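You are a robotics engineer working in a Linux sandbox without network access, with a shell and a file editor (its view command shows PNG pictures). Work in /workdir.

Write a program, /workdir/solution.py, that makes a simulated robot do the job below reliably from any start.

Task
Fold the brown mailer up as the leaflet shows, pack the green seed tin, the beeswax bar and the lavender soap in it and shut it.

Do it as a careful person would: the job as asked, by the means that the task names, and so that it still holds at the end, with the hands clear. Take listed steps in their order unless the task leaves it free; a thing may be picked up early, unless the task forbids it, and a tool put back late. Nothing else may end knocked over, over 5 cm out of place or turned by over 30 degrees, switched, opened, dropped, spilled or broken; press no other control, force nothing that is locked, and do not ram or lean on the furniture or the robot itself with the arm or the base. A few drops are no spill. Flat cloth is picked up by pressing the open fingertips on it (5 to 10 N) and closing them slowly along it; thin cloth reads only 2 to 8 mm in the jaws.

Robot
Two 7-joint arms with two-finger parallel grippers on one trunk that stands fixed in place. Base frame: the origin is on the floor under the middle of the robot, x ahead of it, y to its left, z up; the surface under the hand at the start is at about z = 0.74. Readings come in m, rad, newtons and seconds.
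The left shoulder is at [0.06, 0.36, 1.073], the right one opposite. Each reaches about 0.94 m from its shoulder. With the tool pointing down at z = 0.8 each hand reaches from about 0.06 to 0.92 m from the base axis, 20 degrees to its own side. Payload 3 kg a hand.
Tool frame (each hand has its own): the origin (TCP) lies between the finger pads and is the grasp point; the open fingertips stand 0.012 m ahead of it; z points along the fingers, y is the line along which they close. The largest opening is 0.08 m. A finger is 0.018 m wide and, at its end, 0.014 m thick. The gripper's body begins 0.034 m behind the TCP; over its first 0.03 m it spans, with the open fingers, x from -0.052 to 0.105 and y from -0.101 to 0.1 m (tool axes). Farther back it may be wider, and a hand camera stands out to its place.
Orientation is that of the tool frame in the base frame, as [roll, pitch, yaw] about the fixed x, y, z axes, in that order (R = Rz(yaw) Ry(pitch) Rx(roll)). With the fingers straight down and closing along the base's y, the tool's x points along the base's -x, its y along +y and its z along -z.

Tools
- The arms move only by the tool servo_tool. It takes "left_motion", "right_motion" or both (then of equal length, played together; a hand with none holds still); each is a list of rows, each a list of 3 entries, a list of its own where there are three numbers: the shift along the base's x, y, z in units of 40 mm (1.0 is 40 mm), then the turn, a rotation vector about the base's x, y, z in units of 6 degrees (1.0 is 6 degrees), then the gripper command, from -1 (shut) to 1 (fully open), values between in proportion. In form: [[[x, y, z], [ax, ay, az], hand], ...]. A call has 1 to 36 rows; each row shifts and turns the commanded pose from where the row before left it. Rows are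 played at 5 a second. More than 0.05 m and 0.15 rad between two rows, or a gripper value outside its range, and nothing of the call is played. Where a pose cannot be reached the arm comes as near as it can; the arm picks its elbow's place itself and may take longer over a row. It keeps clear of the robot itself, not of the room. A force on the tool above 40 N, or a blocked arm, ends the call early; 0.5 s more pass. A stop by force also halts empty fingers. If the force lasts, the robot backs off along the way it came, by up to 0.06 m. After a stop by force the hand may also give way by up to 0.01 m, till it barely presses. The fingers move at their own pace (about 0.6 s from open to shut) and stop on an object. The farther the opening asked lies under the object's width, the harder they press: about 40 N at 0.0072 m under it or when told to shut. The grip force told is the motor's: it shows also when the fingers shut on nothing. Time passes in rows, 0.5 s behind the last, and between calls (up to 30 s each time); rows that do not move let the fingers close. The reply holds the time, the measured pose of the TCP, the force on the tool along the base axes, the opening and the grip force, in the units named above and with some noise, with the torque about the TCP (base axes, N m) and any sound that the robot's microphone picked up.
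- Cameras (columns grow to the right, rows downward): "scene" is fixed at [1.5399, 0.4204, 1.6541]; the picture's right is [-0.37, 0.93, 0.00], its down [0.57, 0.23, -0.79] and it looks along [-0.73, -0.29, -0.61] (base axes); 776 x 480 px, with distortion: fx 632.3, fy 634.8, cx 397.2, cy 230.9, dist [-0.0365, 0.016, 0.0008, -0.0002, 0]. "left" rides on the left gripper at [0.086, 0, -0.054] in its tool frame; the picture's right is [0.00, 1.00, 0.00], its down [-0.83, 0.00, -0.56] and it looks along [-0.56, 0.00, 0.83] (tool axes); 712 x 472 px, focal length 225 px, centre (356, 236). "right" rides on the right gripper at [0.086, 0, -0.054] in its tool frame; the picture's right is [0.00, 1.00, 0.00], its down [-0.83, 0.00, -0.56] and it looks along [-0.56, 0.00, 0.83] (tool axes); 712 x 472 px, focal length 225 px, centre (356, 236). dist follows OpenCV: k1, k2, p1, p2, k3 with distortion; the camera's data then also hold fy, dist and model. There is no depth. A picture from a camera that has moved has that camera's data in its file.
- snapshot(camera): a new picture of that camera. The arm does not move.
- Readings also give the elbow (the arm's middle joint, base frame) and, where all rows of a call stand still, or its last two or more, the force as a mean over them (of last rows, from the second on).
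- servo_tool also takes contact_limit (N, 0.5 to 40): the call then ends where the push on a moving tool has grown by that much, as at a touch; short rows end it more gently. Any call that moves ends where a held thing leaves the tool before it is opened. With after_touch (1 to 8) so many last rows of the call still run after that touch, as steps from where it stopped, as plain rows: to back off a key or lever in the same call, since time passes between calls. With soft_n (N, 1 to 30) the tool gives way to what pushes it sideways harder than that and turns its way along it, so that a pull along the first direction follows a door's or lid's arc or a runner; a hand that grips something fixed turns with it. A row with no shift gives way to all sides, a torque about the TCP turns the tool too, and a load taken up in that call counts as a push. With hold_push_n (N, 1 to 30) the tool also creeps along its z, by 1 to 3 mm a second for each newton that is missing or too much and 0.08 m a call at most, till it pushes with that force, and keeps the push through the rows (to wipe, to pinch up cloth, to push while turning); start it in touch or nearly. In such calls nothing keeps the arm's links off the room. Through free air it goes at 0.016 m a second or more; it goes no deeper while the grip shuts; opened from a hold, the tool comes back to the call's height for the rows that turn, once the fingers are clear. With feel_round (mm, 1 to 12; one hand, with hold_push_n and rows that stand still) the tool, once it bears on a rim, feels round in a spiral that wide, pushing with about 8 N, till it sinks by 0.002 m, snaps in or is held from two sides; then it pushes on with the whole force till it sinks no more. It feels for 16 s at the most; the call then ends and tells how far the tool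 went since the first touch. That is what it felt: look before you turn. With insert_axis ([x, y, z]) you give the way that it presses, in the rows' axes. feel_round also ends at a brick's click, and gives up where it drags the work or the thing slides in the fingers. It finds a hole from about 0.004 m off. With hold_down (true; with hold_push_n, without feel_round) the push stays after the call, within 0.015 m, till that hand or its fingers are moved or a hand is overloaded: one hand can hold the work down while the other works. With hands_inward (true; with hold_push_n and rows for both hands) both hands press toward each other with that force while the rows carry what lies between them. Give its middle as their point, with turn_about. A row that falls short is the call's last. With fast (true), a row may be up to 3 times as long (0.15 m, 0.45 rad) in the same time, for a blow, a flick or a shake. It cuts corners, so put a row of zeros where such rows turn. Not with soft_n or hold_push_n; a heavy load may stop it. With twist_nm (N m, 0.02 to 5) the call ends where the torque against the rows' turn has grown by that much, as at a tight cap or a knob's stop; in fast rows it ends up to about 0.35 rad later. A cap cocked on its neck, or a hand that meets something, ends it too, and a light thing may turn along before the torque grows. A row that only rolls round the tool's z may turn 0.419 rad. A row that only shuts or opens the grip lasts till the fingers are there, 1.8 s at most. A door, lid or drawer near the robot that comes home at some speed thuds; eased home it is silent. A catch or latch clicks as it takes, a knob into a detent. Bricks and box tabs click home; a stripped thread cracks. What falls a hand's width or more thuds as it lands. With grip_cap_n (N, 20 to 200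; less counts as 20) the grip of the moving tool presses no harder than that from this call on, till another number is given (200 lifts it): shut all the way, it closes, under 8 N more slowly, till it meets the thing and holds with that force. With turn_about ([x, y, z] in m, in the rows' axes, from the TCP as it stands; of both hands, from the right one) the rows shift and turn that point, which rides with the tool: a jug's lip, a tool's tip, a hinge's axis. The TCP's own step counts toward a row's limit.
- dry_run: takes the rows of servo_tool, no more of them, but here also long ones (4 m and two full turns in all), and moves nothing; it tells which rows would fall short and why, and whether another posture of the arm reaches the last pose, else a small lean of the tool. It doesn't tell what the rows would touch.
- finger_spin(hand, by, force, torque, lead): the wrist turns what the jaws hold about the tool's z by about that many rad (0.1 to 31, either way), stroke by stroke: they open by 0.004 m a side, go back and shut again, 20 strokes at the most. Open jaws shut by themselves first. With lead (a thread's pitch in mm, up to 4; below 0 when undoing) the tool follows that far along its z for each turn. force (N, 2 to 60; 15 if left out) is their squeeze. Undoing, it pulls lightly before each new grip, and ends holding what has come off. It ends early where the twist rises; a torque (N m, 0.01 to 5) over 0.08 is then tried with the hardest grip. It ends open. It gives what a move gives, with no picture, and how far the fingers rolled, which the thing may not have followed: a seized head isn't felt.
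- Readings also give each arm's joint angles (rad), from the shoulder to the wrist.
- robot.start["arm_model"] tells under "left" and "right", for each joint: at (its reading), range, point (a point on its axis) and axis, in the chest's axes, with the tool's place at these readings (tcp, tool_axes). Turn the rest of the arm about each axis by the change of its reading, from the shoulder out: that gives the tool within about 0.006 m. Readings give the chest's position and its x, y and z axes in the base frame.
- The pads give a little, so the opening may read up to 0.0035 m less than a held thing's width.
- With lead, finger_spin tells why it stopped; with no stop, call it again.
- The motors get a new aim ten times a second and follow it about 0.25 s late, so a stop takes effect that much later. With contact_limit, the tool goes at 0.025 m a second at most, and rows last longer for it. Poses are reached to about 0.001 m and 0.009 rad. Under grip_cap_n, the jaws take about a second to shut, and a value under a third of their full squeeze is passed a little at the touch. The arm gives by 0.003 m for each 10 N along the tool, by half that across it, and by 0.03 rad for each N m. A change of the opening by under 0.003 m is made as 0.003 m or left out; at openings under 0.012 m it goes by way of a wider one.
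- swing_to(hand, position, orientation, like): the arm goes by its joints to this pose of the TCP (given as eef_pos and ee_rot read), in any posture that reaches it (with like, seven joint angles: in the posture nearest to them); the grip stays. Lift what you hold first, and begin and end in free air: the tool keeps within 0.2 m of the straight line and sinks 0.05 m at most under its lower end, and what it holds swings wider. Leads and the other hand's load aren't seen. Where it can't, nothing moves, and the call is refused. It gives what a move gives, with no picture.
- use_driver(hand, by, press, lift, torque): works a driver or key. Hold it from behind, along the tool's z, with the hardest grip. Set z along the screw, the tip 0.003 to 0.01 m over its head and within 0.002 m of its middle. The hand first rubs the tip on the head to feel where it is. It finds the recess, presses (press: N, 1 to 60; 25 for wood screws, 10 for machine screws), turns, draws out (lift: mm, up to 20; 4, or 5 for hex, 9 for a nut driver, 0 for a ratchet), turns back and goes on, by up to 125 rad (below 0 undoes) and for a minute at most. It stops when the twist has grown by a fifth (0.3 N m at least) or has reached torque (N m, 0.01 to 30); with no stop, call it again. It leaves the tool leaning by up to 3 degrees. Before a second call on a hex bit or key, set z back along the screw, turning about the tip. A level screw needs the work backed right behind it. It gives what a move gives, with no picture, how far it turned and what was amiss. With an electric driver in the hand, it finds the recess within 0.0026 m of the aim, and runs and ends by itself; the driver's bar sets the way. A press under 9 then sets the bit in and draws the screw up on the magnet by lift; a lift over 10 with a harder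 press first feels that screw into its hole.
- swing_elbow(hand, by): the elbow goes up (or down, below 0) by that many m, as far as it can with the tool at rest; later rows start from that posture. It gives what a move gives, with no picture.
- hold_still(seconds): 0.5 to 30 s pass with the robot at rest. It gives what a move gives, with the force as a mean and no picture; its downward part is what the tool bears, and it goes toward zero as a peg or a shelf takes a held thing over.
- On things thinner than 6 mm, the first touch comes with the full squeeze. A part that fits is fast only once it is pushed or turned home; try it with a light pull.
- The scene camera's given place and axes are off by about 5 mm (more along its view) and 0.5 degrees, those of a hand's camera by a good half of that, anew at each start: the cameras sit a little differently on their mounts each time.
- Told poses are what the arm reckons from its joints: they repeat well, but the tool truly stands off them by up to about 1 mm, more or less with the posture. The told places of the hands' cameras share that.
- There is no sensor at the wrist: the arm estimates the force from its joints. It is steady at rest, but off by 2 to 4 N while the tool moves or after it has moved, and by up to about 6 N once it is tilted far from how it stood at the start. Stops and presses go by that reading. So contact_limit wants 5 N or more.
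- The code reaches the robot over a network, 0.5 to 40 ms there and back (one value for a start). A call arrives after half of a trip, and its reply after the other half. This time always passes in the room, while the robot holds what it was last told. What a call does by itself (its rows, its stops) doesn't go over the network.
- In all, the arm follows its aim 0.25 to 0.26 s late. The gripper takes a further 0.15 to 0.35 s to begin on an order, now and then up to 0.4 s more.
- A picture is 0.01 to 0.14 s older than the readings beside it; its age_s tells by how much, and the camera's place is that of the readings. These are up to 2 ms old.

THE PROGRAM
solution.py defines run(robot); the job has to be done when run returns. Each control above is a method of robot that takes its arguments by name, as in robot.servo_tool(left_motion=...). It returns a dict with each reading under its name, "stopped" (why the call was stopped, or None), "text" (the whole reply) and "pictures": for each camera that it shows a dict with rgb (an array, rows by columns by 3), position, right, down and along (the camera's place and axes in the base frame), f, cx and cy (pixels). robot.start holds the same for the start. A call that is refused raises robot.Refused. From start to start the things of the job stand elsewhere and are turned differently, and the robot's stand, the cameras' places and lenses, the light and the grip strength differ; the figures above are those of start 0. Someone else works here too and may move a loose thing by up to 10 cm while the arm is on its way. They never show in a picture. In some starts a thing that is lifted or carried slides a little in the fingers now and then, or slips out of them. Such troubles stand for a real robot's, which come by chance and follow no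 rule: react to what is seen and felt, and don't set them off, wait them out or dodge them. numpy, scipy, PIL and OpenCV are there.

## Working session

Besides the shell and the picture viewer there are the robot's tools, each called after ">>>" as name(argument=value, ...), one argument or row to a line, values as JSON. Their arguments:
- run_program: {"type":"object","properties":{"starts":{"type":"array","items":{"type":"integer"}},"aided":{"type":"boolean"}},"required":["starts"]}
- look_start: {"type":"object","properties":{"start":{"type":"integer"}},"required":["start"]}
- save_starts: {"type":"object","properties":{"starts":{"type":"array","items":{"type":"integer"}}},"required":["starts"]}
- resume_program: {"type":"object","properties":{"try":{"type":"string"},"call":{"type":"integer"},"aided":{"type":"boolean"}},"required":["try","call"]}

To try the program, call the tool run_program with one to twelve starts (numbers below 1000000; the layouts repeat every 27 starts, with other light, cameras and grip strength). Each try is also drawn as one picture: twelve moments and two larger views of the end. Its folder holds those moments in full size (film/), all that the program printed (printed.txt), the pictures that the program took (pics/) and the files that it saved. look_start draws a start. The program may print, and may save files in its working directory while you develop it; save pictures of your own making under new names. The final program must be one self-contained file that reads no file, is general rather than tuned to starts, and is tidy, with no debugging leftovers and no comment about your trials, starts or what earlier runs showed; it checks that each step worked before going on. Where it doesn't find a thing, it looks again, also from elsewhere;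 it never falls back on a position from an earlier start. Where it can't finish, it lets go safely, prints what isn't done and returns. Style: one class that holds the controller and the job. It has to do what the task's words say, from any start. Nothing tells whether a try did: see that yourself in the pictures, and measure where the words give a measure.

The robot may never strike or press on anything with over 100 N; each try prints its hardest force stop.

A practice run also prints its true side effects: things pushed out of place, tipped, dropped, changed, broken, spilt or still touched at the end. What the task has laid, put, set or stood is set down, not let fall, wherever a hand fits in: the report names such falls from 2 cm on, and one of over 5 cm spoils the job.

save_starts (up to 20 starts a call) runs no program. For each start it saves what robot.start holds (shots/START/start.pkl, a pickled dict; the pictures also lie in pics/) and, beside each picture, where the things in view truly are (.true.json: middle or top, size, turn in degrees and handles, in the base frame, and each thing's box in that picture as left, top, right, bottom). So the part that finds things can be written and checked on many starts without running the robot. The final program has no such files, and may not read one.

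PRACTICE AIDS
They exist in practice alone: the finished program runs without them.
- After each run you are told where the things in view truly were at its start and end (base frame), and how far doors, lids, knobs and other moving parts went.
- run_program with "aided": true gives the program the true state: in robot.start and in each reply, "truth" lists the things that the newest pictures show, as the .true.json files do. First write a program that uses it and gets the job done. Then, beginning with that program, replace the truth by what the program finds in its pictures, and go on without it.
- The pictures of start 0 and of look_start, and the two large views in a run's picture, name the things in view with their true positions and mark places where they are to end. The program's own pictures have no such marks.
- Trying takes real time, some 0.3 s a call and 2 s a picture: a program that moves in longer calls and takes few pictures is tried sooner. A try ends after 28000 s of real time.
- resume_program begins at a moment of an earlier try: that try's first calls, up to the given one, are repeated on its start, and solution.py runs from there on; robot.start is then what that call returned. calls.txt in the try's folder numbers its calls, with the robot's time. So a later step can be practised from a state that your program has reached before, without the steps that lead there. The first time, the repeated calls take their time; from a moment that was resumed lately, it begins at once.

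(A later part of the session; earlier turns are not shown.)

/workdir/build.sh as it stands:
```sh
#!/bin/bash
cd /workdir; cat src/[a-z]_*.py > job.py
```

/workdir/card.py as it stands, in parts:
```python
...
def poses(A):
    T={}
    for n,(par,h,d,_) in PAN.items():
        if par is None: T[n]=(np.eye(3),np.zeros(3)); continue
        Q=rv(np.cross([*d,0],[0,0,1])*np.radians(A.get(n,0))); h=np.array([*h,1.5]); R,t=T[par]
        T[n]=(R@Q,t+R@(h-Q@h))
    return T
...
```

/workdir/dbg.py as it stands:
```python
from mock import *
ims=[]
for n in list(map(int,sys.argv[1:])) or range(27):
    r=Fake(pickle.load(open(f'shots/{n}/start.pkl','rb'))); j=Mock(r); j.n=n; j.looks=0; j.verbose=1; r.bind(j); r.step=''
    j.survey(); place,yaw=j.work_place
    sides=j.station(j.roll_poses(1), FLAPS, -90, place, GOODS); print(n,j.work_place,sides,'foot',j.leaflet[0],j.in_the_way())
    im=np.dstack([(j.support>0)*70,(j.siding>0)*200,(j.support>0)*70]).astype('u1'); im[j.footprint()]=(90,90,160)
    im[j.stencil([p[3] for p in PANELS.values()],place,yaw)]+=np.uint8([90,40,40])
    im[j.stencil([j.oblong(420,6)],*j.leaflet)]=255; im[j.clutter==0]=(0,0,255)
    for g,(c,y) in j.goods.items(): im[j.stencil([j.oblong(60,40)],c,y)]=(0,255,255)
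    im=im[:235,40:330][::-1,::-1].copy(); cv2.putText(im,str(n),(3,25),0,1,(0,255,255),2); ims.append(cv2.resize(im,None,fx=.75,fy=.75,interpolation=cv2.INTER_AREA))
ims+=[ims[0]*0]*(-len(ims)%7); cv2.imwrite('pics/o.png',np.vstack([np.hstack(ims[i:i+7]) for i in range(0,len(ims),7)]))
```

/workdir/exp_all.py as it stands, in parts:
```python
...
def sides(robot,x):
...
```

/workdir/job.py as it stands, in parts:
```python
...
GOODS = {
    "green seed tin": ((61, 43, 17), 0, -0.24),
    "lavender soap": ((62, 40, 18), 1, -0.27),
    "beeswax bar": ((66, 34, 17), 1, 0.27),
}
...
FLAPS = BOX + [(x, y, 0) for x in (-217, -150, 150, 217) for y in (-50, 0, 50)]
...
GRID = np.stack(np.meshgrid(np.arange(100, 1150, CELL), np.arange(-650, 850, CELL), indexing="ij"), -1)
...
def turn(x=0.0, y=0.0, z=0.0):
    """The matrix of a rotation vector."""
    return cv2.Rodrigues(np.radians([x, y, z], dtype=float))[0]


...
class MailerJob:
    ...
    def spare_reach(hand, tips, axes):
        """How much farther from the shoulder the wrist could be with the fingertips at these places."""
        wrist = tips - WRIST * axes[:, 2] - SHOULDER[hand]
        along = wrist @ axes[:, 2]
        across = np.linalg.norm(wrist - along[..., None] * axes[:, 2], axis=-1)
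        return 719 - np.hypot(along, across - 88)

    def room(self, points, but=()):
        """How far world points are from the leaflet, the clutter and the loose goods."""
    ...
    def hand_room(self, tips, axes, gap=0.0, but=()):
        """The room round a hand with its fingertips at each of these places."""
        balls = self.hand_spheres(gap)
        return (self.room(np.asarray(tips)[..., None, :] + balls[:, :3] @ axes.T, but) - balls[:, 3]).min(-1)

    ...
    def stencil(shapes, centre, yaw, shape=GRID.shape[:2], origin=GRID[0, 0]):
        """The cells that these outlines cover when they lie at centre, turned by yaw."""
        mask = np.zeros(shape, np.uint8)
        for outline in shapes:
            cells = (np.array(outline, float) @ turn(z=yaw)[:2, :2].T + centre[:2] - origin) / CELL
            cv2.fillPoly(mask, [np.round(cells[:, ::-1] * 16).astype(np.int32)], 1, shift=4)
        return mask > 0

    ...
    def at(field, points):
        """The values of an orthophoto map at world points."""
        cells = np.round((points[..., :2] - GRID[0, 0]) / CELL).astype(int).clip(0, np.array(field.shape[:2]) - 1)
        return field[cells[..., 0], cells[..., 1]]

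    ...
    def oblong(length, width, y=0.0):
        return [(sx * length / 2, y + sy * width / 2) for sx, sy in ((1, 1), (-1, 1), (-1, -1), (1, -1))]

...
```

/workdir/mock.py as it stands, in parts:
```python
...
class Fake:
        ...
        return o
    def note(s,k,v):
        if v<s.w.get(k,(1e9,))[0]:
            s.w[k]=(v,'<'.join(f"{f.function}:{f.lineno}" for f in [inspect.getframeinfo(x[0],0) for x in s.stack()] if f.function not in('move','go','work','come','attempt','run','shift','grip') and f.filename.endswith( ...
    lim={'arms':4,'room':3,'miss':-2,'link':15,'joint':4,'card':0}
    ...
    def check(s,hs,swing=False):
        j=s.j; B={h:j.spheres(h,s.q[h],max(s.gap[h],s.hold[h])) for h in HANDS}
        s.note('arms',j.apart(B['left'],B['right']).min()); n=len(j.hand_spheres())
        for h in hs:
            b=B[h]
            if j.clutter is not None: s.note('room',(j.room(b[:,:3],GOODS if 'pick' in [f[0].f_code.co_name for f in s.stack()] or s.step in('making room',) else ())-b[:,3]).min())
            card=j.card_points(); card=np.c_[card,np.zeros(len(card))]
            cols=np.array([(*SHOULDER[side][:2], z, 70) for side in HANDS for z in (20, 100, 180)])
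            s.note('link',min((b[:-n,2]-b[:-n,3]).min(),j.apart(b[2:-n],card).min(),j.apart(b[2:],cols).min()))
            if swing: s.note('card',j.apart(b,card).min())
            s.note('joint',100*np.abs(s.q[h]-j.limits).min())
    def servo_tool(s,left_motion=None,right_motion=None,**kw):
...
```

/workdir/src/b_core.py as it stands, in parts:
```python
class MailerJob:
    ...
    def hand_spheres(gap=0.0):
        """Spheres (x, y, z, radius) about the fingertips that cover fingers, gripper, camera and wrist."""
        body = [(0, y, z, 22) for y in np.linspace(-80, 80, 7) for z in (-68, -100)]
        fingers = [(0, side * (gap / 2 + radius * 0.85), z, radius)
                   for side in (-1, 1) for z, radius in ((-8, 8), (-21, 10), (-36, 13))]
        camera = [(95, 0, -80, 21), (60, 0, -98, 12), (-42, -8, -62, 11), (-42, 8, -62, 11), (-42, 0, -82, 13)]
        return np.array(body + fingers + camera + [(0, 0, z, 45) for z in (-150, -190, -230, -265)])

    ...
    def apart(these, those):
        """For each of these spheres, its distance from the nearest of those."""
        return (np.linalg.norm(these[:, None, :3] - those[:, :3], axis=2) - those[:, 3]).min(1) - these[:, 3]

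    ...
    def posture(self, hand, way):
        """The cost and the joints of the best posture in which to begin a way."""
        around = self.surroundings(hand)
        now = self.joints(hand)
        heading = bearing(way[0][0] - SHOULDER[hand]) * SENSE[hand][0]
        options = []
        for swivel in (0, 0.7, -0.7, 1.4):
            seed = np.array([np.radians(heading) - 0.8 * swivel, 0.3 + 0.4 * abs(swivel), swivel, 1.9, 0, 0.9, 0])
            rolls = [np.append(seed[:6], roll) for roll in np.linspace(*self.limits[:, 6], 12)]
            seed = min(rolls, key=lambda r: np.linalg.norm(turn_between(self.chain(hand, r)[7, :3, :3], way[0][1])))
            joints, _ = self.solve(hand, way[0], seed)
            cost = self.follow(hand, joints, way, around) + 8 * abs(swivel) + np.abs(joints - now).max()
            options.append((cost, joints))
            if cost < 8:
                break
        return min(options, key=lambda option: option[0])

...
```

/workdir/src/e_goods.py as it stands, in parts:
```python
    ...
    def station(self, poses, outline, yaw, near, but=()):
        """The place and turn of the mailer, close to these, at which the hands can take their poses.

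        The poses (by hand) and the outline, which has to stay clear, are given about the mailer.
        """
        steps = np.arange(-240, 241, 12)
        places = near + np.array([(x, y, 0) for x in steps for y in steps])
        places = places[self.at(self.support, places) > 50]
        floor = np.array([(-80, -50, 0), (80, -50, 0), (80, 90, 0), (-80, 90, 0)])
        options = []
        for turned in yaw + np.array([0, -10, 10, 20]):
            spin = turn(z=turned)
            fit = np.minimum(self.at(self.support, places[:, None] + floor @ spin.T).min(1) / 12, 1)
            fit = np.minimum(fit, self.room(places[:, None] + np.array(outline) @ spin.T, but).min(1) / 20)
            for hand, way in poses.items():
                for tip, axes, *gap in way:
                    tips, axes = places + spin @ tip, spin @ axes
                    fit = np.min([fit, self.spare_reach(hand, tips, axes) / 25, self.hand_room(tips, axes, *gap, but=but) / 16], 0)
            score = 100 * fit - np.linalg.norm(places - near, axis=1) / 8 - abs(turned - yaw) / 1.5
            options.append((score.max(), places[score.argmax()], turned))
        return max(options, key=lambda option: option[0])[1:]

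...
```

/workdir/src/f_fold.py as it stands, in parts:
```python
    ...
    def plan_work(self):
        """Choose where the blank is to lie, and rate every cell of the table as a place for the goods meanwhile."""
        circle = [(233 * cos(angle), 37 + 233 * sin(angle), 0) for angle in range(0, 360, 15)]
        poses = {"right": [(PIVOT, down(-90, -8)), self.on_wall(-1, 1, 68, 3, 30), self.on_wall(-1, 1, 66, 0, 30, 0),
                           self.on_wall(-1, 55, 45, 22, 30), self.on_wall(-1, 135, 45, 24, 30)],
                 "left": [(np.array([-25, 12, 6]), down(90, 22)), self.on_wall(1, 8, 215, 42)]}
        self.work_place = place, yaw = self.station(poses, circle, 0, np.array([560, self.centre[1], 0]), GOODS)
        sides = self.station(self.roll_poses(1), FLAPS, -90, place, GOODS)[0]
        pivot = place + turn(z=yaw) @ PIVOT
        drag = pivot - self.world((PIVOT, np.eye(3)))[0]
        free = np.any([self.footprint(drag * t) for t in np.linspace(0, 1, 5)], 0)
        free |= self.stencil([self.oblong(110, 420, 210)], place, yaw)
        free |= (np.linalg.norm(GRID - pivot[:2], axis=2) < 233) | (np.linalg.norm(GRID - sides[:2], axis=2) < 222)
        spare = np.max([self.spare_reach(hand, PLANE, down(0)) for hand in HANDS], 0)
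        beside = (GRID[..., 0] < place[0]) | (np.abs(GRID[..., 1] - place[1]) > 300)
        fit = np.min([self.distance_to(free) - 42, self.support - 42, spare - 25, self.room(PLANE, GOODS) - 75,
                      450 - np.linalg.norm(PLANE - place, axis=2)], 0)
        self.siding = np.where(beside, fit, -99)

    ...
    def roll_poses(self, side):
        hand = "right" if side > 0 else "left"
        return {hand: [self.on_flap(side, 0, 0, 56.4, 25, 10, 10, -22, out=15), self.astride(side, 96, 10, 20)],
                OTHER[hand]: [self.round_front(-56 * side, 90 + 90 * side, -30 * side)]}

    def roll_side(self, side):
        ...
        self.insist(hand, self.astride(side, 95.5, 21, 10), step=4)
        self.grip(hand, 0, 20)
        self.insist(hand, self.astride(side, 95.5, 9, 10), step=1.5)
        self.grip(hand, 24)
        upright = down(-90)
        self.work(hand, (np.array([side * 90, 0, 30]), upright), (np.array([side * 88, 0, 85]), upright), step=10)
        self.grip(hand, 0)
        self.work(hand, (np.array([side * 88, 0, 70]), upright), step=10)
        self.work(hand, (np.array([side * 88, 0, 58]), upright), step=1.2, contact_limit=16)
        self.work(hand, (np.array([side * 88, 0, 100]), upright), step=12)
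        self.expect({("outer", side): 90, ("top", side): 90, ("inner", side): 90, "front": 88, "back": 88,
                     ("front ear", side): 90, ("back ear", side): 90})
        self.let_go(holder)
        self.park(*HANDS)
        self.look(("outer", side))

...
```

```bash
cd /workdir && cat runs/050_start14/solution.py; cut -c1-150 runs/050_start14/log.txt | head -70
```

```text
import sys,os
sys.path.insert(0,'/workdir')
from lib import *
def seat(x,w,side,L):
    R=tool(x.B,-90); x.mv(w,(*tip(x,(side*88,0,85),R),-1)); x.grip(w,-1); x.mv(w,tip(x,(side*88,0,65),R),step=.01)
    for z in(60,57,54,51,48):
        o=x.mv(w,tip(x,(side*88,0,z),R),step=.002,ok=True); L(z); log('    ',[k for k in o if 'left' not in k and 'right' not in k],[l for l in o['text'].split('\n') if not l.startswith(('left','right','chest','clock','truth'))][:3]) if z==48 else 0
    x.mv(w,tip(x,(side*88,0,90),R),step=.01); L('up')
@guarded
def run(robot):
    x=X(robot); x.snap('scene'); x.reloc(); B=x.B; side=-1; w='left'; S='left'; h='right'
    names=lambda S:(S+' outer wall',S+' wall top',S+' inner wall','back wall','front wall')
    L=lambda t:log(t,x.brief(w,*names(S)),x.last[w+'_finger_gap'],x.last[w+'_grip_force'])
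    seat(x,w,side,L)
    x.grip(h,-.3); p,R=x.cmd[h]; x.mv(h,(p-R[:,2]*.03,R),step=.004); x.mv(h,tip(x,(95,-57,100),R),step=.015); x.angles('let go'); x.reloc(); B=x.B
    side,w,h,S=1,'right','left','right'
    H=tool(B,180,-3,-30)
    x.go(**{h:[(*tip(x,(-90,-57,100),H),-.3)],w:[(*tip(x,(175,-22,110),tool(B,-90)),-1)]})
    x.mv(h,tip(x,(-54,-54,38),H),step=.015); x.grip(h,-1); x.angles('grip')
    p,R=x.cmd[h]; x.mv(h,(p+[0,.02,0],R),step=.01); x.snap('scene'); x.reloc(); B=x.B
    G=x.cmd[h]; F=lambda *a,**k:flap(x,side,*a,**k)
    a=F(0,0,56.4,25,10,10,-22,out=15)
    x.go(**{w:[(a[0]+[0,0,.07],a[1],-1)]}); x.go(**{w:[a],h:[tilt(x,side,10,G)]},step=.012,turn=.04); x.angles('tilted')
    x.mv(w,F(0,0,56.4,25,10,10,-22),step=.005)
    for al,be,t in((10,2,7),(20,8,3),(30,15,0),(42,24,0)):
        x.go(**{w:[F(al,be,56.4,25,11,t,-22)],h:[tilt(x,side,t,G)]},step=.007,turn=.02)
    x.mv(w,*[F(al,be,44,lam,y=y) for al,be,lam,y in((52,33,22,-18),(62,42,18,-12),(75,52,12,-6),(88,65,6,0),(92,80,3,0))],step=.008); L('over')
    x.take(robot.hold_still(seconds=5))
    x.mv(w,F(75,62,44,10),F(60,52,44,12),F(45,45,44,12),F(45,45,44,12,out=25),step=.012); x.angles('released')
    x.mv(w,F(45,45,44,12,out=25,g=54),step=.012); x.grip(w,x.g[w])
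    x.mv(w,*[F(al,be,46,12,g=54) for al,be in((50,50),(62,55),(78,65),(88,78))],step=.008)
    for u,z,g,lam in((103,50,54,12),(96.5,48,54,12),(96.5,38,52,6),(96.5,30,42,0),(96.5,24,32,0),(96,21,22,0),(96,21,15,0)):
        g0=(x.g[w]+1)*40
        x.mv(w,straddle(x,side,u,z,g,lam,g0),step=.004)
        if g<g0-1: x.grip(w,g/40-1); L(g)
    x.mv(w,straddle(x,side,95.5,21,10,0,15),step=.004); x.mv(w,(*x.cmd[w],-1),grip_cap_n=20); L('pinch')
    for z in(16,13,10,7):
        x.mv(w,straddle(x,side,95.5,z,10,0,0),step=.002); L(z)
    x.mv(w,(*x.cmd[w],-.4),grip_cap_n=200); L('open'); x.sync(w); p,R=x.cmd[w]; x.mv(w,(p+[0,0,.07],R),step=.012); x.angles('free')
    seat(x,w,side,L); x.snap('scene')
  SOUND 5 heard: click
60 [-87.2   0.6  73.7] F[-2.  -1.2  3.4] 89.6 80.5 98.7 87.8 87.5 c[0. 0.] 0.0 17.5
57 [-87.    0.5  73.1] F[-1.2 -0.6  8.3] 89.8 84.1 95.2 88.4 87.5 c[0. 0.] 0.0 17.6
54 [-86.3   0.4  72.4] F[-0.9 -2.5 14.1] 90.0 92.1 87.2 88.4 87.5 c[0. 0.] 0.0 17.4
51 [-85.8   0.4  72.1] F[-2.3 -4.5 18.8] 90.4 94.1 85.2 88.4 87.5 c[0. 0.] 0.0 17.6
48 [-85.8   0.5  72. ] F[-2.5 -5.4 25.1] 90.4 94.2 85.1 88.4 87.5 c[0. 0.] 0.0 17.7
     ['stopped', 'text', 'clock', 'chest position', 'chest axes', 'truth', 'pictures'] []
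up [-87.5  -0.6 101.3] F[-2.  -0.7 -1.7] 89.5 94.2 85.1 88.4 87.6 c[0. 0.] 0.0 17.3
    let go [0.605, 0.04, 0.741] -90.0 0 bw=88.4 fw=88.1 lbe=89.4 lfe=89.4 liw=85.1 low=89.5 lwt=94.2 lid=-17.3 rbe=97.1 rfe=98.6 row=0.7 rwt=0.4
    grip [0.606, 0.042, 0.742] -89.0 1 bw=88.5 fw=88.1 lbe=89.4 lfe=89.4 liw=85.1 low=89.5 lwt=94.2 lid=-17.3 rbe=97.1 rfe=98.6 rlw=-0.9 row=0.7 rwt=0
    tilted [0.606, 0.064, 0.758] -89.0 10 bw=88.5 fw=88.1 lbe=89.4 lfe=89.4 liw=85.1 low=89.5 lwt=94.2 lid=-17.1 rbe=97.1 rfe=98.6 rlw=-0.9 row=0.7 rw
over [57.6 -0.9 83.3] F[ 3.5 -2.3  2. ] 90.6 67.1 10.8 88.5 87.4 c[-1.  1.] 0.0 19.6
    released [0.606, 0.062, 0.742] -88.0 0 bw=88.5 fw=87.6 lbe=89.4 lfe=89.4 liw=85.1 low=89.5 lwt=94.2 lid=-17.1 rbe=97.2 rfe=98.6 riw=1.5 rlw=-0.9 r
52 [73.  -1.1 52.8] F[-0.8 -1.8  3.8] 90.6 98.2 12.7 88.5 87.7 c[0. 0.] 0.0511 0.7
42 [76.8 -0.6 41.7] F[-2.9 -2.   0.5] 90.5 98.7 34.5 88.5 87.7 c[-0. -1.] 0.0422 0.7
32 [81.2 -1.  35.5] F[-3.  -2.1  0.9] 90.4 98.7 49.2 88.5 87.7 c[ 1. -1.] 0.0325 1.0
22 [85.2 -1.  33.1] F[-3.6 -3.1  1.5] 89.0 97.9 62.6 88.6 87.7 c[-0. -1.] 0.0232 3.5
15 [88.8 -1.1 33.9] F[-5.  -1.   3.4] 88.9 80.1 88.4 88.6 87.7 c[ 1. -1.] 0.0173 7.5
pinch [91.8 -0.8 33.9] F[-2.9 -1.7  4.1] 89.9 71.3 108.8 88.6 87.7 c[ 1. -1.] 0.0093 18.4
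16 [91.4 -0.6 33.9] F[-0.1 -5.9 14.7] 89.9 71.5 108.6 88.6 87.7 c[-0. -1.] 0.0093 18.4
  SOUND 47 heard: click
13 [91.3 -0.6 32.7] F[ 0.9 -8.4 19.3] 90.0 80.3 100.1 88.6 87.7 c[-0. -1.] 0.0095 18.7
10 [91.1 -0.1 32.1] F[ 0.9 -8.4 23.9] 90.0 81.1 99.3 89.0 87.7 c[0. 0.] 0.0095 18.0
7 [90.9  0.5 29.8] F[ 1.5 -7.8 23.5] 90.1 82.8 97.6 89.1 87.7 c[0. 0.] 0.0095 18.8
open [91.1  0.4 29.7] F[-0.9 -1.6  1.6] 89.5 83.1 96.1 89.2 88.7 c[0. 0.] 0.0245 0.0
    free [0.606, 0.062, 0.743] -89.0 1 bw=89.2 fw=88.8 lbe=89.4 lfe=89.4 liw=85.1 low=89.5 lwt=94.2 lid=-17.1 rbe=89.5 rfe=89.4 riw=96.1 rlw=-0.9 row=
60 [87.4 -0.2 72.4] F[ 3.6 -6.5 22.5] 90.4 94.1 85.2 89.3 88.0 c[-1.  0.] 0.0 17.3
57 [87.3 -0.1 72.3] F[ 5.1 -8.8 28.7] 90.5 94.1 85.1 89.3 88.0 c[-1.  0.] 0.0 17.5
54 [87.2 -0.  72.3] F[  6.7 -11.2  34.9] 90.5 94.2 85.1 89.3 87.9 c[-1.  0.] 0.0 17.2
  stopped: 58 stopped in row 2 (right hand): the force on the tool passed its limit at 42 N ; the commanded pose is now the measured one
     [0.605, 0.062, 0.742] -89.0 0 bw=89.4 fw=88.0 lbe=89.4 lfe=89.4 liw=85.1 low=89.5 lwt=94.1 lid=-17.1 rbe=91.1 rfe=91.1 riw=85.4 rlw=-0.9 row=90.5
51 [87.3  1.6 72.9] F[ 3.  -1.2  3.2] 90.5 93.9 85.4 89.4 88.0 c[-0. -1.] 0.0021 0.2
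  short 59 right [ 1.6642  0.3866 11.9   ] []
48 [87.6  1.7 72.5] F[ 3.6 -6.  26.6] 90.5 94.0 85.2 89.4 88.0 c[-0. -1.] 0.0006 0.9
     ['stopped', 'text', 'clock', 'chest position', 'chest axes', 'stops so far', 'truth', 'pictures'] ['stops so far: 1, the hardest at 42 N']
up [ 87.6  -1.1 100.7] F[ 0.4 -0.5 -1. ] 89.5 94.0 85.3 89.4 88.7 c[0. 0.] 0.0 0.1
```

```bash
cd /workdir && python3 - <<'EOF'
p='/workdir/src/f_fold.py'; s=open(p).read()
s=s.replace('''(np.array([side * 88, 0, 58]), upright), step=1.2, contact_limit=16)''','''(np.array([side * 88, 0, 53]), upright), step=1.2, contact_limit=18)''')
s=s.replace('''        sides = self.station(self.roll_poses(1), FLAPS, -90, place, GOODS)[0]
''','')
s=s.replace('''        free |= (np.linalg.norm(GRID - pivot[:2], axis=2) < 233) | (np.linalg.norm(GRID - sides[:2], axis=2) < 222)
''','''        free |= (np.linalg.norm(GRID - pivot[:2], axis=2) < 233) | self.stencil([self.oblong(220, 540, 30)], place, 0)
''')
open(p,'w').write(s)
p='/workdir/src/e_goods.py'; s=open(p).read()
old=s[s.index('        places = places[self.at(self.support, places) > 50]'):s.index('        return max(options, key=lambda option: option[0])[1:]')]
new='''        places = places[self.at(self.support, places) > 45]
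        options = []
        for turned in yaw + np.array([0, -10, 10, -20, 20]):
            spin = turn(z=turned)
            fit = np.minimum(self.room(places[:, None] + np.array(outline) @ spin.T, but).min(1) / 20, 1)
            for hand, way in poses.items():
                for tip, axes, *gap in way:
                    tips, axes = places + spin @ tip, spin @ axes
                    fit = np.min([fit, self.spare_reach(hand, tips, axes) / 25, self.hand_room(tips, axes, *gap, but=but) / 16,
                                  self.at(self.support, tips) / 25 + (tip[2] > 7)], 0)
            score = 100 * fit + self.at(self.support, places).clip(0, 100) / 4
            score -= np.linalg.norm((places - near) * (2, 1, 0), axis=1) / 8 + abs(turned - yaw) / 1.5
            options.append((score.max(), places[score.argmax()], turned))
'''
s=s.replace(old,new); open(p,'w').write(s)
EOF
./build.sh; python3 dbg.py 2>&1 | cut -c1-110
```

```text
0 (array([560., -13.,   0.]), np.int64(0)) (array([560.,  71.,   0.]), np.int64(-90)) foot [ 487. -266.    0.]
1 (array([560., -30.,   0.]), np.int64(0)) (array([560.,  66.,   0.]), np.int64(-90)) foot [ 639. -283.    0.]
2 (array([560.,  97.,   0.]), np.int64(0)) (array([560., 121.,   0.]), np.int64(-90)) foot [ 490. -226.    0.]
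3 (array([560., -22.,   0.]), np.int64(0)) (array([560.,  86.,   0.]), np.int64(-90)) foot [ 559. -255.    0.]
4 (array([584., 190.,   0.]), np.int64(0)) (array([584., 190.,   0.]), np.int64(-90)) foot [976. 170.   0.] ['
5 (array([560.,   3.,   0.]), np.int64(0)) (array([560.,  75.,   0.]), np.int64(-90)) foot [ 517. -273.    0.]
6 (array([560.,  33.,   0.]), np.int64(0)) (array([560.,  93.,   0.]), np.int64(-90)) foot [ 662. -246.    0.]
7 (array([560., 177.,   0.]), np.int64(0)) (array([560., 225.,   0.]), np.int64(-90)) foot [ 541. -121.    0.]
8 (array([560., 143.,   0.]), np.int64(0)) (array([560., 179.,   0.]), np.int64(-90)) foot [ 653. -164.    0.]
9 (array([560.,  33.,   0.]), np.int64(0)) (array([560.,  69.,   0.]), np.int64(-90)) foot [ 611. -266.    0.]
10 (array([560., 191.,   0.]), np.int64(0)) (array([560., 227.,   0.]), np.int64(-90)) foot [ 580. -117.    0.
11 (array([560., 144.,   0.]), np.int64(0)) (array([560., 216.,   0.]), np.int64(-90)) foot [ 551. -132.    0.
12 (array([596., 186.,   0.]), np.int64(0)) (array([596., 186.,   0.]), np.int64(-90)) foot [976. 182.   0.] [
13 (array([560.,  27.,   0.]), np.int64(0)) (array([560.,  87.,   0.]), np.int64(-90)) foot [ 633. -248.    0.
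14 (array([560., -43.,   0.]), np.int64(0)) (array([572.,  41.,   0.]), np.int64(-90)) foot [ 642. -307.    0.
15 (array([560., 125.,   0.]), np.int64(0)) (array([560., 221.,   0.]), np.int64(-90)) foot [685. -99.   0.] [
16 (array([560., 124.,   0.]), np.int64(0)) (array([560., 184.,   0.]), np.int64(-90)) foot [ 544. -161.    0.
17 (array([560.,  -7.,   0.]), np.int64(0)) (array([536.,  89.,   0.]), np.int64(-90)) foot [ 596. -233.    0.
18 (array([560.,  44.,   0.]), np.int64(0)) (array([560.,  80.,   0.]), np.int64(-90)) foot [ 555. -262.    0.
19 (array([560.,  90.,   0.]), np.int64(0)) (array([560., 114.,   0.]), np.int64(-90)) foot [ 696. -230.    0.
20 (array([560.,  49.,   0.]), np.int64(0)) (array([536.,  85.,   0.]), np.int64(-90)) foot [ 632. -237.    0.
21 (array([560., -21.,   0.]), np.int64(0)) (array([560.,  27.,   0.]), np.int64(-90)) foot [ 619. -300.    0.
22 (array([560., -15.,   0.]), np.int64(0)) (array([560.,  57.,   0.]), np.int64(-90)) foot [ 561. -287.    0.
23 (array([ 560., -101.,    0.]), np.int64(0)) (array([560., -17.,   0.]), np.int64(-90)) foot [ 693. -323.   
24 (array([548.,  -2.,   0.]), np.int64(0)) (array([512.,  94.,   0.]), np.int64(-90)) foot [ 551. -233.    0.
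25 (array([560., 220.,   0.]), np.int64(0)) (array([536., 316.,   0.]), np.int64(-90)) foot [597. -18.   0.] [
26 (array([560., 109.,   0.]), np.int64(0)) (array([560., 145.,   0.]), np.int64(-90)) foot [ 533. -203.    0.
```

```bash
cd /workdir && python3 mock.py -v 14 2>&1 | tail -40
```

```text
14 finding the things     [621. -43. 172.] c3 0s 
14 making room            [621. -43. 172.] c33 2s joint=0[set_down:779<carry_good:809<clear_table:792]
14 laying the blank out   [565. -34.   0.] c17 0s arms=-2[push_round:1041<lay_out:1008]
14 raising the front wall [565. -34.   0.] c17 0s 
14 creasing the back wall [565. -34.   0.] c19 0s 
14 standing both walls up [565. -34.   0.] c20 1s link=-26[fold_walls:1131]
14 folding the ears in    [601.  38. -90.] c28 1s 
14 folding the ears in    [601.  14. -90.] c28 1s 
14 locking a side wall    [601.  14. -90.] c48 1s 
14 locking a side wall    [601.  38. -90.] c48 1s 
14 folding a wing         [601.  14. -90.] c26 1s joint=0[fold_wing:1295]
14 folding a wing         [601.  14. -90.] c17 0s joint=0[fold_wing:1295]
14 folding the tuck flap  [601.  14. -90.] c21 0s 
14 packing the lavender s [601.  14. -90.] c16 0s 
14 packing the green seed [601.  14. -90.] c17 0s 
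14 packing the beeswax ba [601.  14. -90.] c14 0s 
14 shutting the lid       [601.  14.   0.] c38 1s 
14 == calls 410 looks 57 robot 976s cpu 10s
```

```bash
cd /workdir && cat > mall.sh <<'EOF'
#!/bin/bash
cd /workdir; ./build.sh
python3 mock.py $(seq 0 13) > /tmp/m1.txt 2>&1 & python3 mock.py $(seq 14 26) > /tmp/m2.txt 2>&1; wait; cat /tmp/m1.txt /tmp/m2.txt | grep -v ' == ' | cut -c1-${1:-210}
EOF
chmod +x mall.sh; time ./mall.sh
```

```text
 0 making room            [638. -13. 174.] c32 2s joint=2[set_down:779<carry_good:809<clear_table:792]
 0 laying the blank out   [564.  -2.   0.] c18 1s miss=-12[travel:417<lay_out:999] arms=-3[push_round:1041<lay_out:1008] joint=0[travel:417<lay_out:999]
 0 creasing the back wall [564.  -2.   0.] c19 0s arms=3[crease_back:1099]
 0 standing both walls up [564.  -2.   0.] c20 1s link=-11[fold_walls:1131]
 0 folding a wing         [564.  70. -90.] c16 0s joint=0[travel:419<take_hold:920<hold_side:934<fold_wing:1291]
 0 folding a wing         [564.  70. -90.] c17 0s joint=0[fold_wing:1295]
 0 packing the beeswax ba [564.  70. -90.] c0 0s  FAIL no free way for the left hand travel:430<pick:748<pack:816 NOTDONE
 1 laying the blank out   [561. -29.   0.] c17 0s arms=-53[push_round:1041<lay_out:1008]
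 1 standing both walls up [561. -29.   0.] c20 1s link=-26[fold_walls:1131]
 1 folding a wing         [561.  43. -90.] c26 1s joint=0[travel:428<take_hold:920<hold_side:934<fold_wing:1291]
 1 folding a wing         [561.  43. -90.] c17 1s joint=0[fold_wing:1295]
 1 shutting the lid       [561.  43.   0.] c39 1s arms=3[travel:417<park:442<settle:962<shut:1327]
 2 laying the blank out   [568.  98.   0.] c18 1s arms=1[push_round:1041<lay_out:1008]
 2 creasing the back wall [568.  74.   0.] c28 1s arms=-20[crease_back:1099]
 2 folding a wing         [568.  98. -90.] c26 1s joint=0[travel:419<take_hold:920<hold_side:934<fold_wing:1291]
 2 folding a wing         [568.  98. -90.] c17 1s joint=0[fold_wing:1295]
 3 standing both walls up [562. -20.   0.] c20 1s link=-26[fold_walls:1131]
 3 folding a wing         [562.  64. -90.] c26 1s joint=0[travel:428<take_hold:920<hold_side:934<fold_wing:1291]
 3 folding a wing         [562.  64. -90.] c17 0s joint=0[fold_wing:1295]
 4 making room            [632. 202. -95.] c33 2s  NOTDONE
 4 laying the blank out   [547. 230. -95.] c11 0s miss=-75[lay_out:1004] joint=0[lay_out:1004] FAIL the left hand fell short push_round:1041<lay_out:1008 NOTDONE
 5 laying the blank out   [560.   3.   0.] c16 0s arms=-20[lift_off:392<lay_out:1010]
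 5 creasing the back wall [560.   3.   0.] c19 0s arms=-1[crease_back:1099]
 5 standing both walls up [560.   3.   0.] c20 1s link=-11[fold_walls:1131]
 5 folding a wing         [560.  51. -90.] c26 1s joint=0[travel:428<take_hold:920<hold_side:934<fold_wing:1291]
 5 folding a wing         [560.  51. -90.] c17 1s joint=0[fold_wing:1295]
 6 laying the blank out   [550.  33.  -0.] c19 1s arms=4[push_round:1041<lay_out:1008]
 6 standing both walls up [550.  33.  -0.] c20 1s link=-9[fold_walls:1131]
 6 folding a wing         [550.  93. -90.] c16 1s joint=0[take_hold:922<hold_side:934<fold_wing:1291]
 6 folding a wing         [550.  93. -90.] c17 0s joint=0[fold_wing:1295]
 7 making room            [ 551.  177. -148.] c11 1s  FAIL no free way for the left hand travel:430<pick:748<clear_table:787 NOTDONE
 8 laying the blank out   [ 523.  143. -135.] c0 0s  FAIL no free way for the left hand travel:430<park:442<lay_out:998 NOTDONE
 9 making room            [645.  33. 118.] c10 1s  FAIL no free way for the left hand travel:430<pick:748<clear_table:787 NOTDONE
10 making room            [545. 191. 180.] c11 1s arms=-24[carry_good:807<clear_table:792] FAIL no free way for the left hand travel:430<pick:748<clear_table:787 NOTDONE
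11 making room            [576. 144. 179.] c10 1s  FAIL no free way for the left hand travel:430<pick:748<clear_table:787 NOTDONE
12 making room            [650. 282. -72.] c22 1s  NOTDONE
12 laying the blank out   [650. 282. -72.] c1 0s  FAIL no free way for the right hand travel:430<lay_out:999 NOTDONE
13 laying the blank out   [559.  27.   0.] c19 1s arms=-6[travel:417<park:442<lay_out:1011]
13 creasing the back wall [559.  27.   0.] c19 0s arms=-10[crease_back:1099]
13 standing both walls up [559.  27.   0.] c20 1s link=-10[fold_walls:1131]
13 folding a wing         [559.  87. -90.] c16 1s joint=0[travel:419<take_hold:920<hold_side:934<fold_wing:1291]
13 folding a wing         [559.  87. -90.] c17 1s joint=0[fold_wing:1295]
14 making room            [621. -43. 172.] c33 2s joint=0[set_down:779<carry_good:809<clear_table:792]
14 laying the blank out   [565. -34.   0.] c17 0s arms=-2[push_round:1041<lay_out:1008]
14 standing both walls up [565. -34.   0.] c20 1s link=-26[fold_walls:1131]
14 folding a wing         [601.  14. -90.] c26 1s joint=0[fold_wing:1295]
14 folding a wing         [601.  14. -90.] c17 0s joint=0[fold_wing:1295]
15 laying the blank out   [556. 123.   0.] c14 0s arms=-3[push_round:1041<lay_out:1008]
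15 creasing the back wall [556.  87. -10.] c30 1s arms=-15[crease_back:1099]
15 folding a wing         [568. 219. -90.] c2 0s joint=0[travel:428<take_hold:920<hold_side:934<fold_wing:1291] miss=-118[travel:428<take_hold:920<hold_side:934<fold_wing:1291] FAIL the left hand fell short tra
16 laying the blank out   [565. 131.   0.] c19 1s arms=-5[push_round:1041<lay_out:1008]
16 creasing the back wall [577.  71.   0.] c28 1s arms=-15[crease_back:1099]
16 folding a wing         [577. 179. -90.] c2 0s joint=0[travel:428<take_hold:920<hold_side:934<fold_wing:1291] miss=-92[travel:428<take_hold:920<hold_side:934<fold_wing:1291] FAIL the left hand fell short trav
17 laying the blank out   [559.  -6.   0.] c12 0s arms=-8[push_round:1041<lay_out:1008]
17 creasing the back wall [559.  -6.   0.] c19 0s arms=2[crease_back:1099]
17 standing both walls up [559.  -6.   0.] c20 1s link=-11[fold_walls:1131]
17 folding a wing         [535.  90. -90.] c16 1s joint=0[travel:419<take_hold:920<hold_side:934<fold_wing:1291]
17 folding a wing         [535.  90. -90.] c17 1s joint=0[fold_wing:1295]
18 laying the blank out   [567.  49.   0.] c18 1s arms=1[push_round:1041<lay_out:1008]
18 creasing the back wall [567.  49.   0.] c19 0s arms=-13[crease_back:1099]
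18 standing both walls up [567.  49.   0.] c20 1s link=-9[fold_walls:1131]
18 folding a wing         [567.  61. -90.] c26 1s joint=0[travel:428<take_hold:920<hold_side:934<fold_wing:1291]
18 folding a wing         [567.  61. -90.] c17 1s joint=0[fold_wing:1295]
18 packing the beeswax ba [567.  61. -90.] c14 0s joint=1[travel:419<pick:748<pack:816]
19 laying the blank out   [552.  94.   0.] c20 1s arms=-20[push_round:1041<lay_out:1008]
19 creasing the back wall [564.  58.   0.] c28 1s arms=-17[crease_back:1099]
19 folding a wing         [564. 106. -90.] c16 1s joint=0[travel:428<take_hold:920<hold_side:934<fold_wing:1291]
19 folding a wing         [564. 106. -90.] c17 1s joint=0[fold_wing:1295]
20 laying the blank out   [567.  58.   0.] c17 1s arms=3[travel:419<push_round:1040<lay_out:1008]
20 creasing the back wall [567.  58.   0.] c19 0s arms=-16[crease_back:1099]
20 folding a wing         [567.  94. -90.] c16 1s joint=0[travel:419<take_hold:920<hold_side:934<fold_wing:1291]
20 folding a wing         [567.  94. -90.] c17 1s joint=0[fold_wing:1295]
21 laying the blank out   [551. -21.   0.] c14 0s arms=-6[push_round:1041<lay_out:1008]
21 creasing the back wall [551.   3.   0.] c28 1s arms=-4[crease_back:1099]
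21 standing both walls up [551.   3.   0.] c20 1s link=-11[fold_walls:1131]
21 folding a wing         [551.  27. -90.] c16 0s joint=0[fold_wing:1295]
21 folding a wing         [551.  27. -90.] c17 1s joint=0[fold_wing:1295]
22 laying the blank out   [567. -11.   0.] c17 1s arms=3[push_round:1041<lay_out:1008]
22 standing both walls up [567. -11.   0.] c20 1s link=-12[fold_walls:1131]
22 folding a wing         [567.  37. -90.] c26 1s joint=0[take_hold:923<hold_side:934<fold_wing:1291] miss=-3[take_hold:923<hold_side:934<fold_wing:1291]
22 folding a wing         [567.  37. -90.] c17 1s joint=0[fold_wing:1295]
23 laying the blank out   [578. -32. 150.] c6 0s  FAIL no free way for the left hand travel:430<push_round:1040<lay_out:1008 NOTDONE
24 laying the blank out   [545.  -2.   0.] c13 0s arms=-5[push_round:1041<lay_out:1008]
24 standing both walls up [545.  -2.   0.] c20 1s link=-10[fold_walls:1131]
24 folding a wing         [509.  94. -90.] c16 1s joint=0[travel:428<take_hold:920<hold_side:934<fold_wing:1291]
24 folding a wing         [509.  94. -90.] c17 1s joint=0[fold_wing:1295]
25 making room            [589. 232.  22.] c22 2s arms=0[travel:419<pick:748<clear_table:787] FAIL no free way for the left hand travel:430<pick:748<clear_table:787 NOTDONE
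26 laying the blank out   [568. 111.   0.] c18 1s arms=1[push_round:1041<lay_out:1008]
26 folding a wing         [544. 135. -90.] c16 1s joint=0[travel:419<take_hold:920<hold_side:934<fold_wing:1291]
26 folding a wing         [544. 135. -90.] c17 1s joint=0[fold_wing:1295]
real	1m47.886s
user	3m5.988s
sys	0m0.412s
```

```bash
cd /workdir && python3 - <<'EOF'
s=open('mock.py').read()
s=s.replace("""s.note('arms',j.apart(B['left'],B['right']).min()); n=len(j.hand_spheres())""","""n=len(j.hand_spheres()); D=np.linalg.norm(B['left'][:,None,:3]-B['right'][:,:3],axis=2)-B['left'][:,3:]-B['right'][:,3]
        nm=['upper']*4+['elbow']*3+['fore']*3+['bar']*4+['bulge']+['w6']*2+['body']*14+['finger']*6+['cam']*2+['box']*3+['wrist']*4
        a,b=np.unravel_index(D.argmin(),D.shape); s.note('arms',D.min(),f'L{nm[a]}-R{nm[b]} ')""")
s=s.replace("def note(s,k,v):","def note(s,k,v,tag=''):").replace("""s.w[k]=(v,'<'.join""","""s.w[k]=(v,tag+'<'.join""")
s=s.replace("""s.note('link',min((b[:-n,2]-b[:-n,3]).min(),j.apart(b[2:-n],card).min(),j.apart(b[2:],cols).min()))""","""for tag,v,o in(('table',b[:-n,2]-b[:-n,3],0),('card',j.apart(b[2:-n],card),2),('col',j.apart(b[2:],cols),2)): s.note('link',v.min(),f'{h[0]}{nm[o+v.argmin()]}-{tag} ')""")
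s=s.replace("s.note('joint',100*np.abs(s.q[h]-j.limits).min())","v=100*np.abs(s.q[h]-j.limits).min(0); s.note('joint',v.min(),f'{h[0]}{v.argmin()+1} ')")
open('mock.py','w').write(s)
p='/workdir/src/b_core.py'; s=open(p).read()
old=s[s.index('        for swivel in (0, 0.7, -0.7, 1.4):'):s.index('            rolls = [')]
new='''        for wrist, swivel in itertools.product((0, 2, -2), (0, 0.7, -0.7, 1.4)):
            seed = np.array([np.radians(heading) - 0.8 * swivel, 0.3 + 0.4 * abs(swivel), swivel, 1.9, wrist, 0.9, 0])
'''
s=s.replace(old,new); open(p,'w').write(s)
EOF
./build.sh; python3 mock.py 14 16 1 19 -tstand -tcreas 2>&1 | cut -c1-170 | grep -v '^    ' ; python3 mock.py 1 -tstand -tcreas | cut -c1-150 | head -48
```

```text
14 making room            [621. -43. 172.] c32 3s joint=0[r7 set_down:779<carry_good:809<clear_table:792]
14 laying the blank out   [565. -34.   0.] c18 1s miss=-2[travel:417<park:442<lay_out:1011]
14 standing both walls up [565. -34.   0.] c20 1s link=-26[lw6-card fold_walls:1131]
14 == calls 410 looks 57 robot 976s cpu 14s
16 laying the blank out   [565. 131.   0.] c15 1s  FAIL no free way for the left hand travel:430<park:442<lay_out:1011
16 == calls 40 looks 8 robot 95s cpu 3s
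 1 laying the blank out   [561. -29.   0.] c18 1s arms=-46[Lbar-Rwrist push_round:1041<lay_out:1008]
 1 standing both walls up [561. -29.   0.] c20 1s link=-26[lw6-card fold_walls:1131]
 1 folding a wing         [561.  43. -90.] c25 1s arms=4[Lw6-Rw6 fold_wing:1295]
 1 shutting the lid       [561.  43.   0.] c39 1s arms=3[Lbulge-Rbulge travel:417<park:442<settle:962<shut:1327]
 1 == calls 412 looks 57 robot 977s cpu 14s
19 laying the blank out   [552.  94.   0.] c19 1s arms=-7[Lbulge-Rwrist push_round:1041<lay_out:1008]
19 creasing the back wall [564.  58.   0.] c29 1s arms=-3[Lbar-Rbulge crease_back:1099]
19 folding a wing         [564. 106. -90.] c15 1s joint=0[r5 fold_wing:1295]
19 folding a wing         [564. 106. -90.] c17 1s arms=1[Lwrist-Rbulge fold_wing:1295]
19 folding the tuck flap  [564. 106. -90.] c21 1s arms=-67[Lwrist-Rbulge fold_tuck:1310]
19 == calls 384 looks 52 robot 919s cpu 11s
 1 laying the blank out   [561. -29.   0.] c18 1s arms=-46[Lbar-Rwrist push_round:1041<lay_out:1008]
    l [496.  55.  91.] cam 90 lean 22 [  32.   33.   27.  237.   78.   33. -172.] travel:419<pin:1050<crease_back:1097
    l [496.  55.  11.] cam 90 lean 22 [  27.   57.   35.  229.   90.   18. -190.] pin:1052<crease_back:1097
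    l [495.  52.   3.] cam 90 lean 22 [  27.   59.   36.  227.   90.   16. -190.] press:386<pin:1053<crease_back:1097
    l [495.  52.   3.] cam 90 lean 22 [  27.   59.   36.  227.   90.   16. -190.] press:386<pin:1055<crease_back:1097
    r [621. -88. 150.] cam -0 lean 4 [ -67.  113.  136.  187. -116.  120. -206.] travel:419<take_hold:920<crease_back:1098
    r [621. -88. 105.] cam -0 lean 4 [ -64.  118.  129.  187. -122.  114. -204.] travel:428<take_hold:920<crease_back:1098
    r [621. -85.  70.] cam -0 lean 4 [ -61.  122.  123.  186. -127.  110. -203.] take_hold:922<crease_back:1098
    r [620. -83.  35.] cam 0 lean 4 [ -58.  126.  117.  183. -131.  106. -202.] take_hold:923<crease_back:1098
    r [620. -83.  35.] cam 0 lean 4 [ -58.  126.  117.  183. -131.  106. -202.] take_hold:925<crease_back:1098
    r [620.  37. 138.] cam 0 lean 6 [ -19.  116.  124.  149. -116.  140. -196.] crease_back:1099
    r [620. -42. 114.] cam 0 lean 2 [ -46.  115.  126.  174. -120.  125. -199.] crease_back:1102
    l [495.  55.  40.] cam 90 lean 22 [  30.   47.   32.  232.   86.   24. -184.] lift_off:392<crease_back:1105
    l [496. 271.  90.] cam 90 lean 22 [  -2.   18.   16.  255.   81.   50. -216.] crease_back:1106
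    r [621. -83.  35.] cam 0 lean 4 [ -58.  126.  117.  183. -131.  106. -202.] crease_back:1107
    r [621. -83.  35.] cam 0 lean 4 [ -58.  126.  117.  183. -131.  106. -202.] let_go:397<crease_back:1108
    r [621. -86.  85.] cam -0 lean 4 [ -62.  120.  125.  186. -125.  111. -203.] let_go:399<crease_back:1108
    l [501. 201. 300.] cam 110 lean 0 [ 24. -22.  10. 236.   3. 100. -90.] travel:419<park:442<crease_back:1110
    r [621. -86. 150.] cam -0 lean 4 [ -67.  113.  136.  187. -116.  120. -206.] travel:417<park:442<crease_back:1110
    r [ 501. -259.  300.] cam -110 lean 0 [  23.  -26.   -0.  241.   -0.   99. -100.] travel:419<park:442<crease_back:1110
    r [551. -51.  91.] cam -90 lean 0 [  57.   44.   -0.  211.    0.   59. -101.] travel:419<pin:1050<fold_walls:1126
    r [551. -51.  91.] cam -90 lean 0 [  57.   44.   -0.  211.    0.   59. -101.] travel:428<pin:1050<fold_walls:1126
    r [551. -51.  11.] cam -90 lean 0 [  57.   62.   -0.  207.    0.   45. -101.] pin:1052<fold_walls:1126
    r [550. -51.   3.] cam -90 lean 0 [  57.   64.   -0.  206.    0.   43. -101.] press:386<pin:1053<fold_walls:1126
    r [551. -50.   3.] cam -90 lean 22 [   4.   71.   47.  217.   30.   18. -147.] press:386<fold_walls:1127
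    l [561. 242. 185.] cam 90 lean 42 [-138.   87.  140.  239.  -21.   61. -145.] travel:419<fold_walls:1129
    l [560.  97.  27.] cam 90 lean 42 [ -71.  106.   94.  225.  -30.   17. -137.] fold_walls:1130
    l [560. -11.  21.] cam 90 lean 42 [ -40.  109.   88.  211.  -25.    8. -124.] fold_walls:1131
    r [551. -53.  24.] cam -90 lean 22 [   2.   65.   49.  219.   31.   22. -147.] lift_off:392<fold_walls:1133
    r [ 561. -148.   34.] cam -90 lean 22 [ -21.   57.   54.  229.   34.   27. -165.] fold_walls:1134
    l [561. -14.  16.] cam 90 lean 26 [  -9.   85.   64.  206.  -21.   19. -104.] fold_walls:1135
    l [560.  -3.  31.] cam 90 lean 42 [ -43.  106.   90.  213.  -22.    9. -127.] fold_walls:1137
    r [561. -45.  19.] cam -90 lean 35 [ -26.   82.   74.  216.   48.   16. -178.] fold_walls:1138
    l [561.  77.  43.] cam 90 lean 25 [ -37.   74.   75.  223.  -23.   23. -114.] fold_walls:1142
    r [ 561. -135.   43.] cam -90 lean 25 [ -26.   58.   61.  228.   39.   27. -170.] fold_walls:1142
    l [561. 184. 126.] cam 90 lean 25 [ -90.   57.  110.  237.  -17.   44. -131.] fold_walls:1143
    r [ 561. -144.   94.] cam -90 lean 15 [  -6.   38.   42.  230.   24.   42. -146.] fold_walls:1143
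    l [501. 201. 300.] cam 110 lean 0 [ 24. -22.  10. 236.   3. 100. -90.] travel:419<park:442<fold_walls:1146
    r [ 501. -259.  300.] cam -110 lean 0 [  23.  -26.   -0.  241.   -0.   99. -100.] travel:419<park:442<fold_walls:1146
 1 standing both walls up [561. -29.   0.] c20 1s link=-26[lw6-card fold_walls:1131]
 1 folding a wing         [561.  43. -90.] c25 1s arms=4[Lw6-Rw6 fold_wing:1295]
 1 shutting the lid       [561.  43.   0.] c39 1s arms=3[Lbulge-Rbulge travel:417<park:442<settle:962<shut:1327]
 1 == calls 412 looks 57 robot 977s cpu 13s
```

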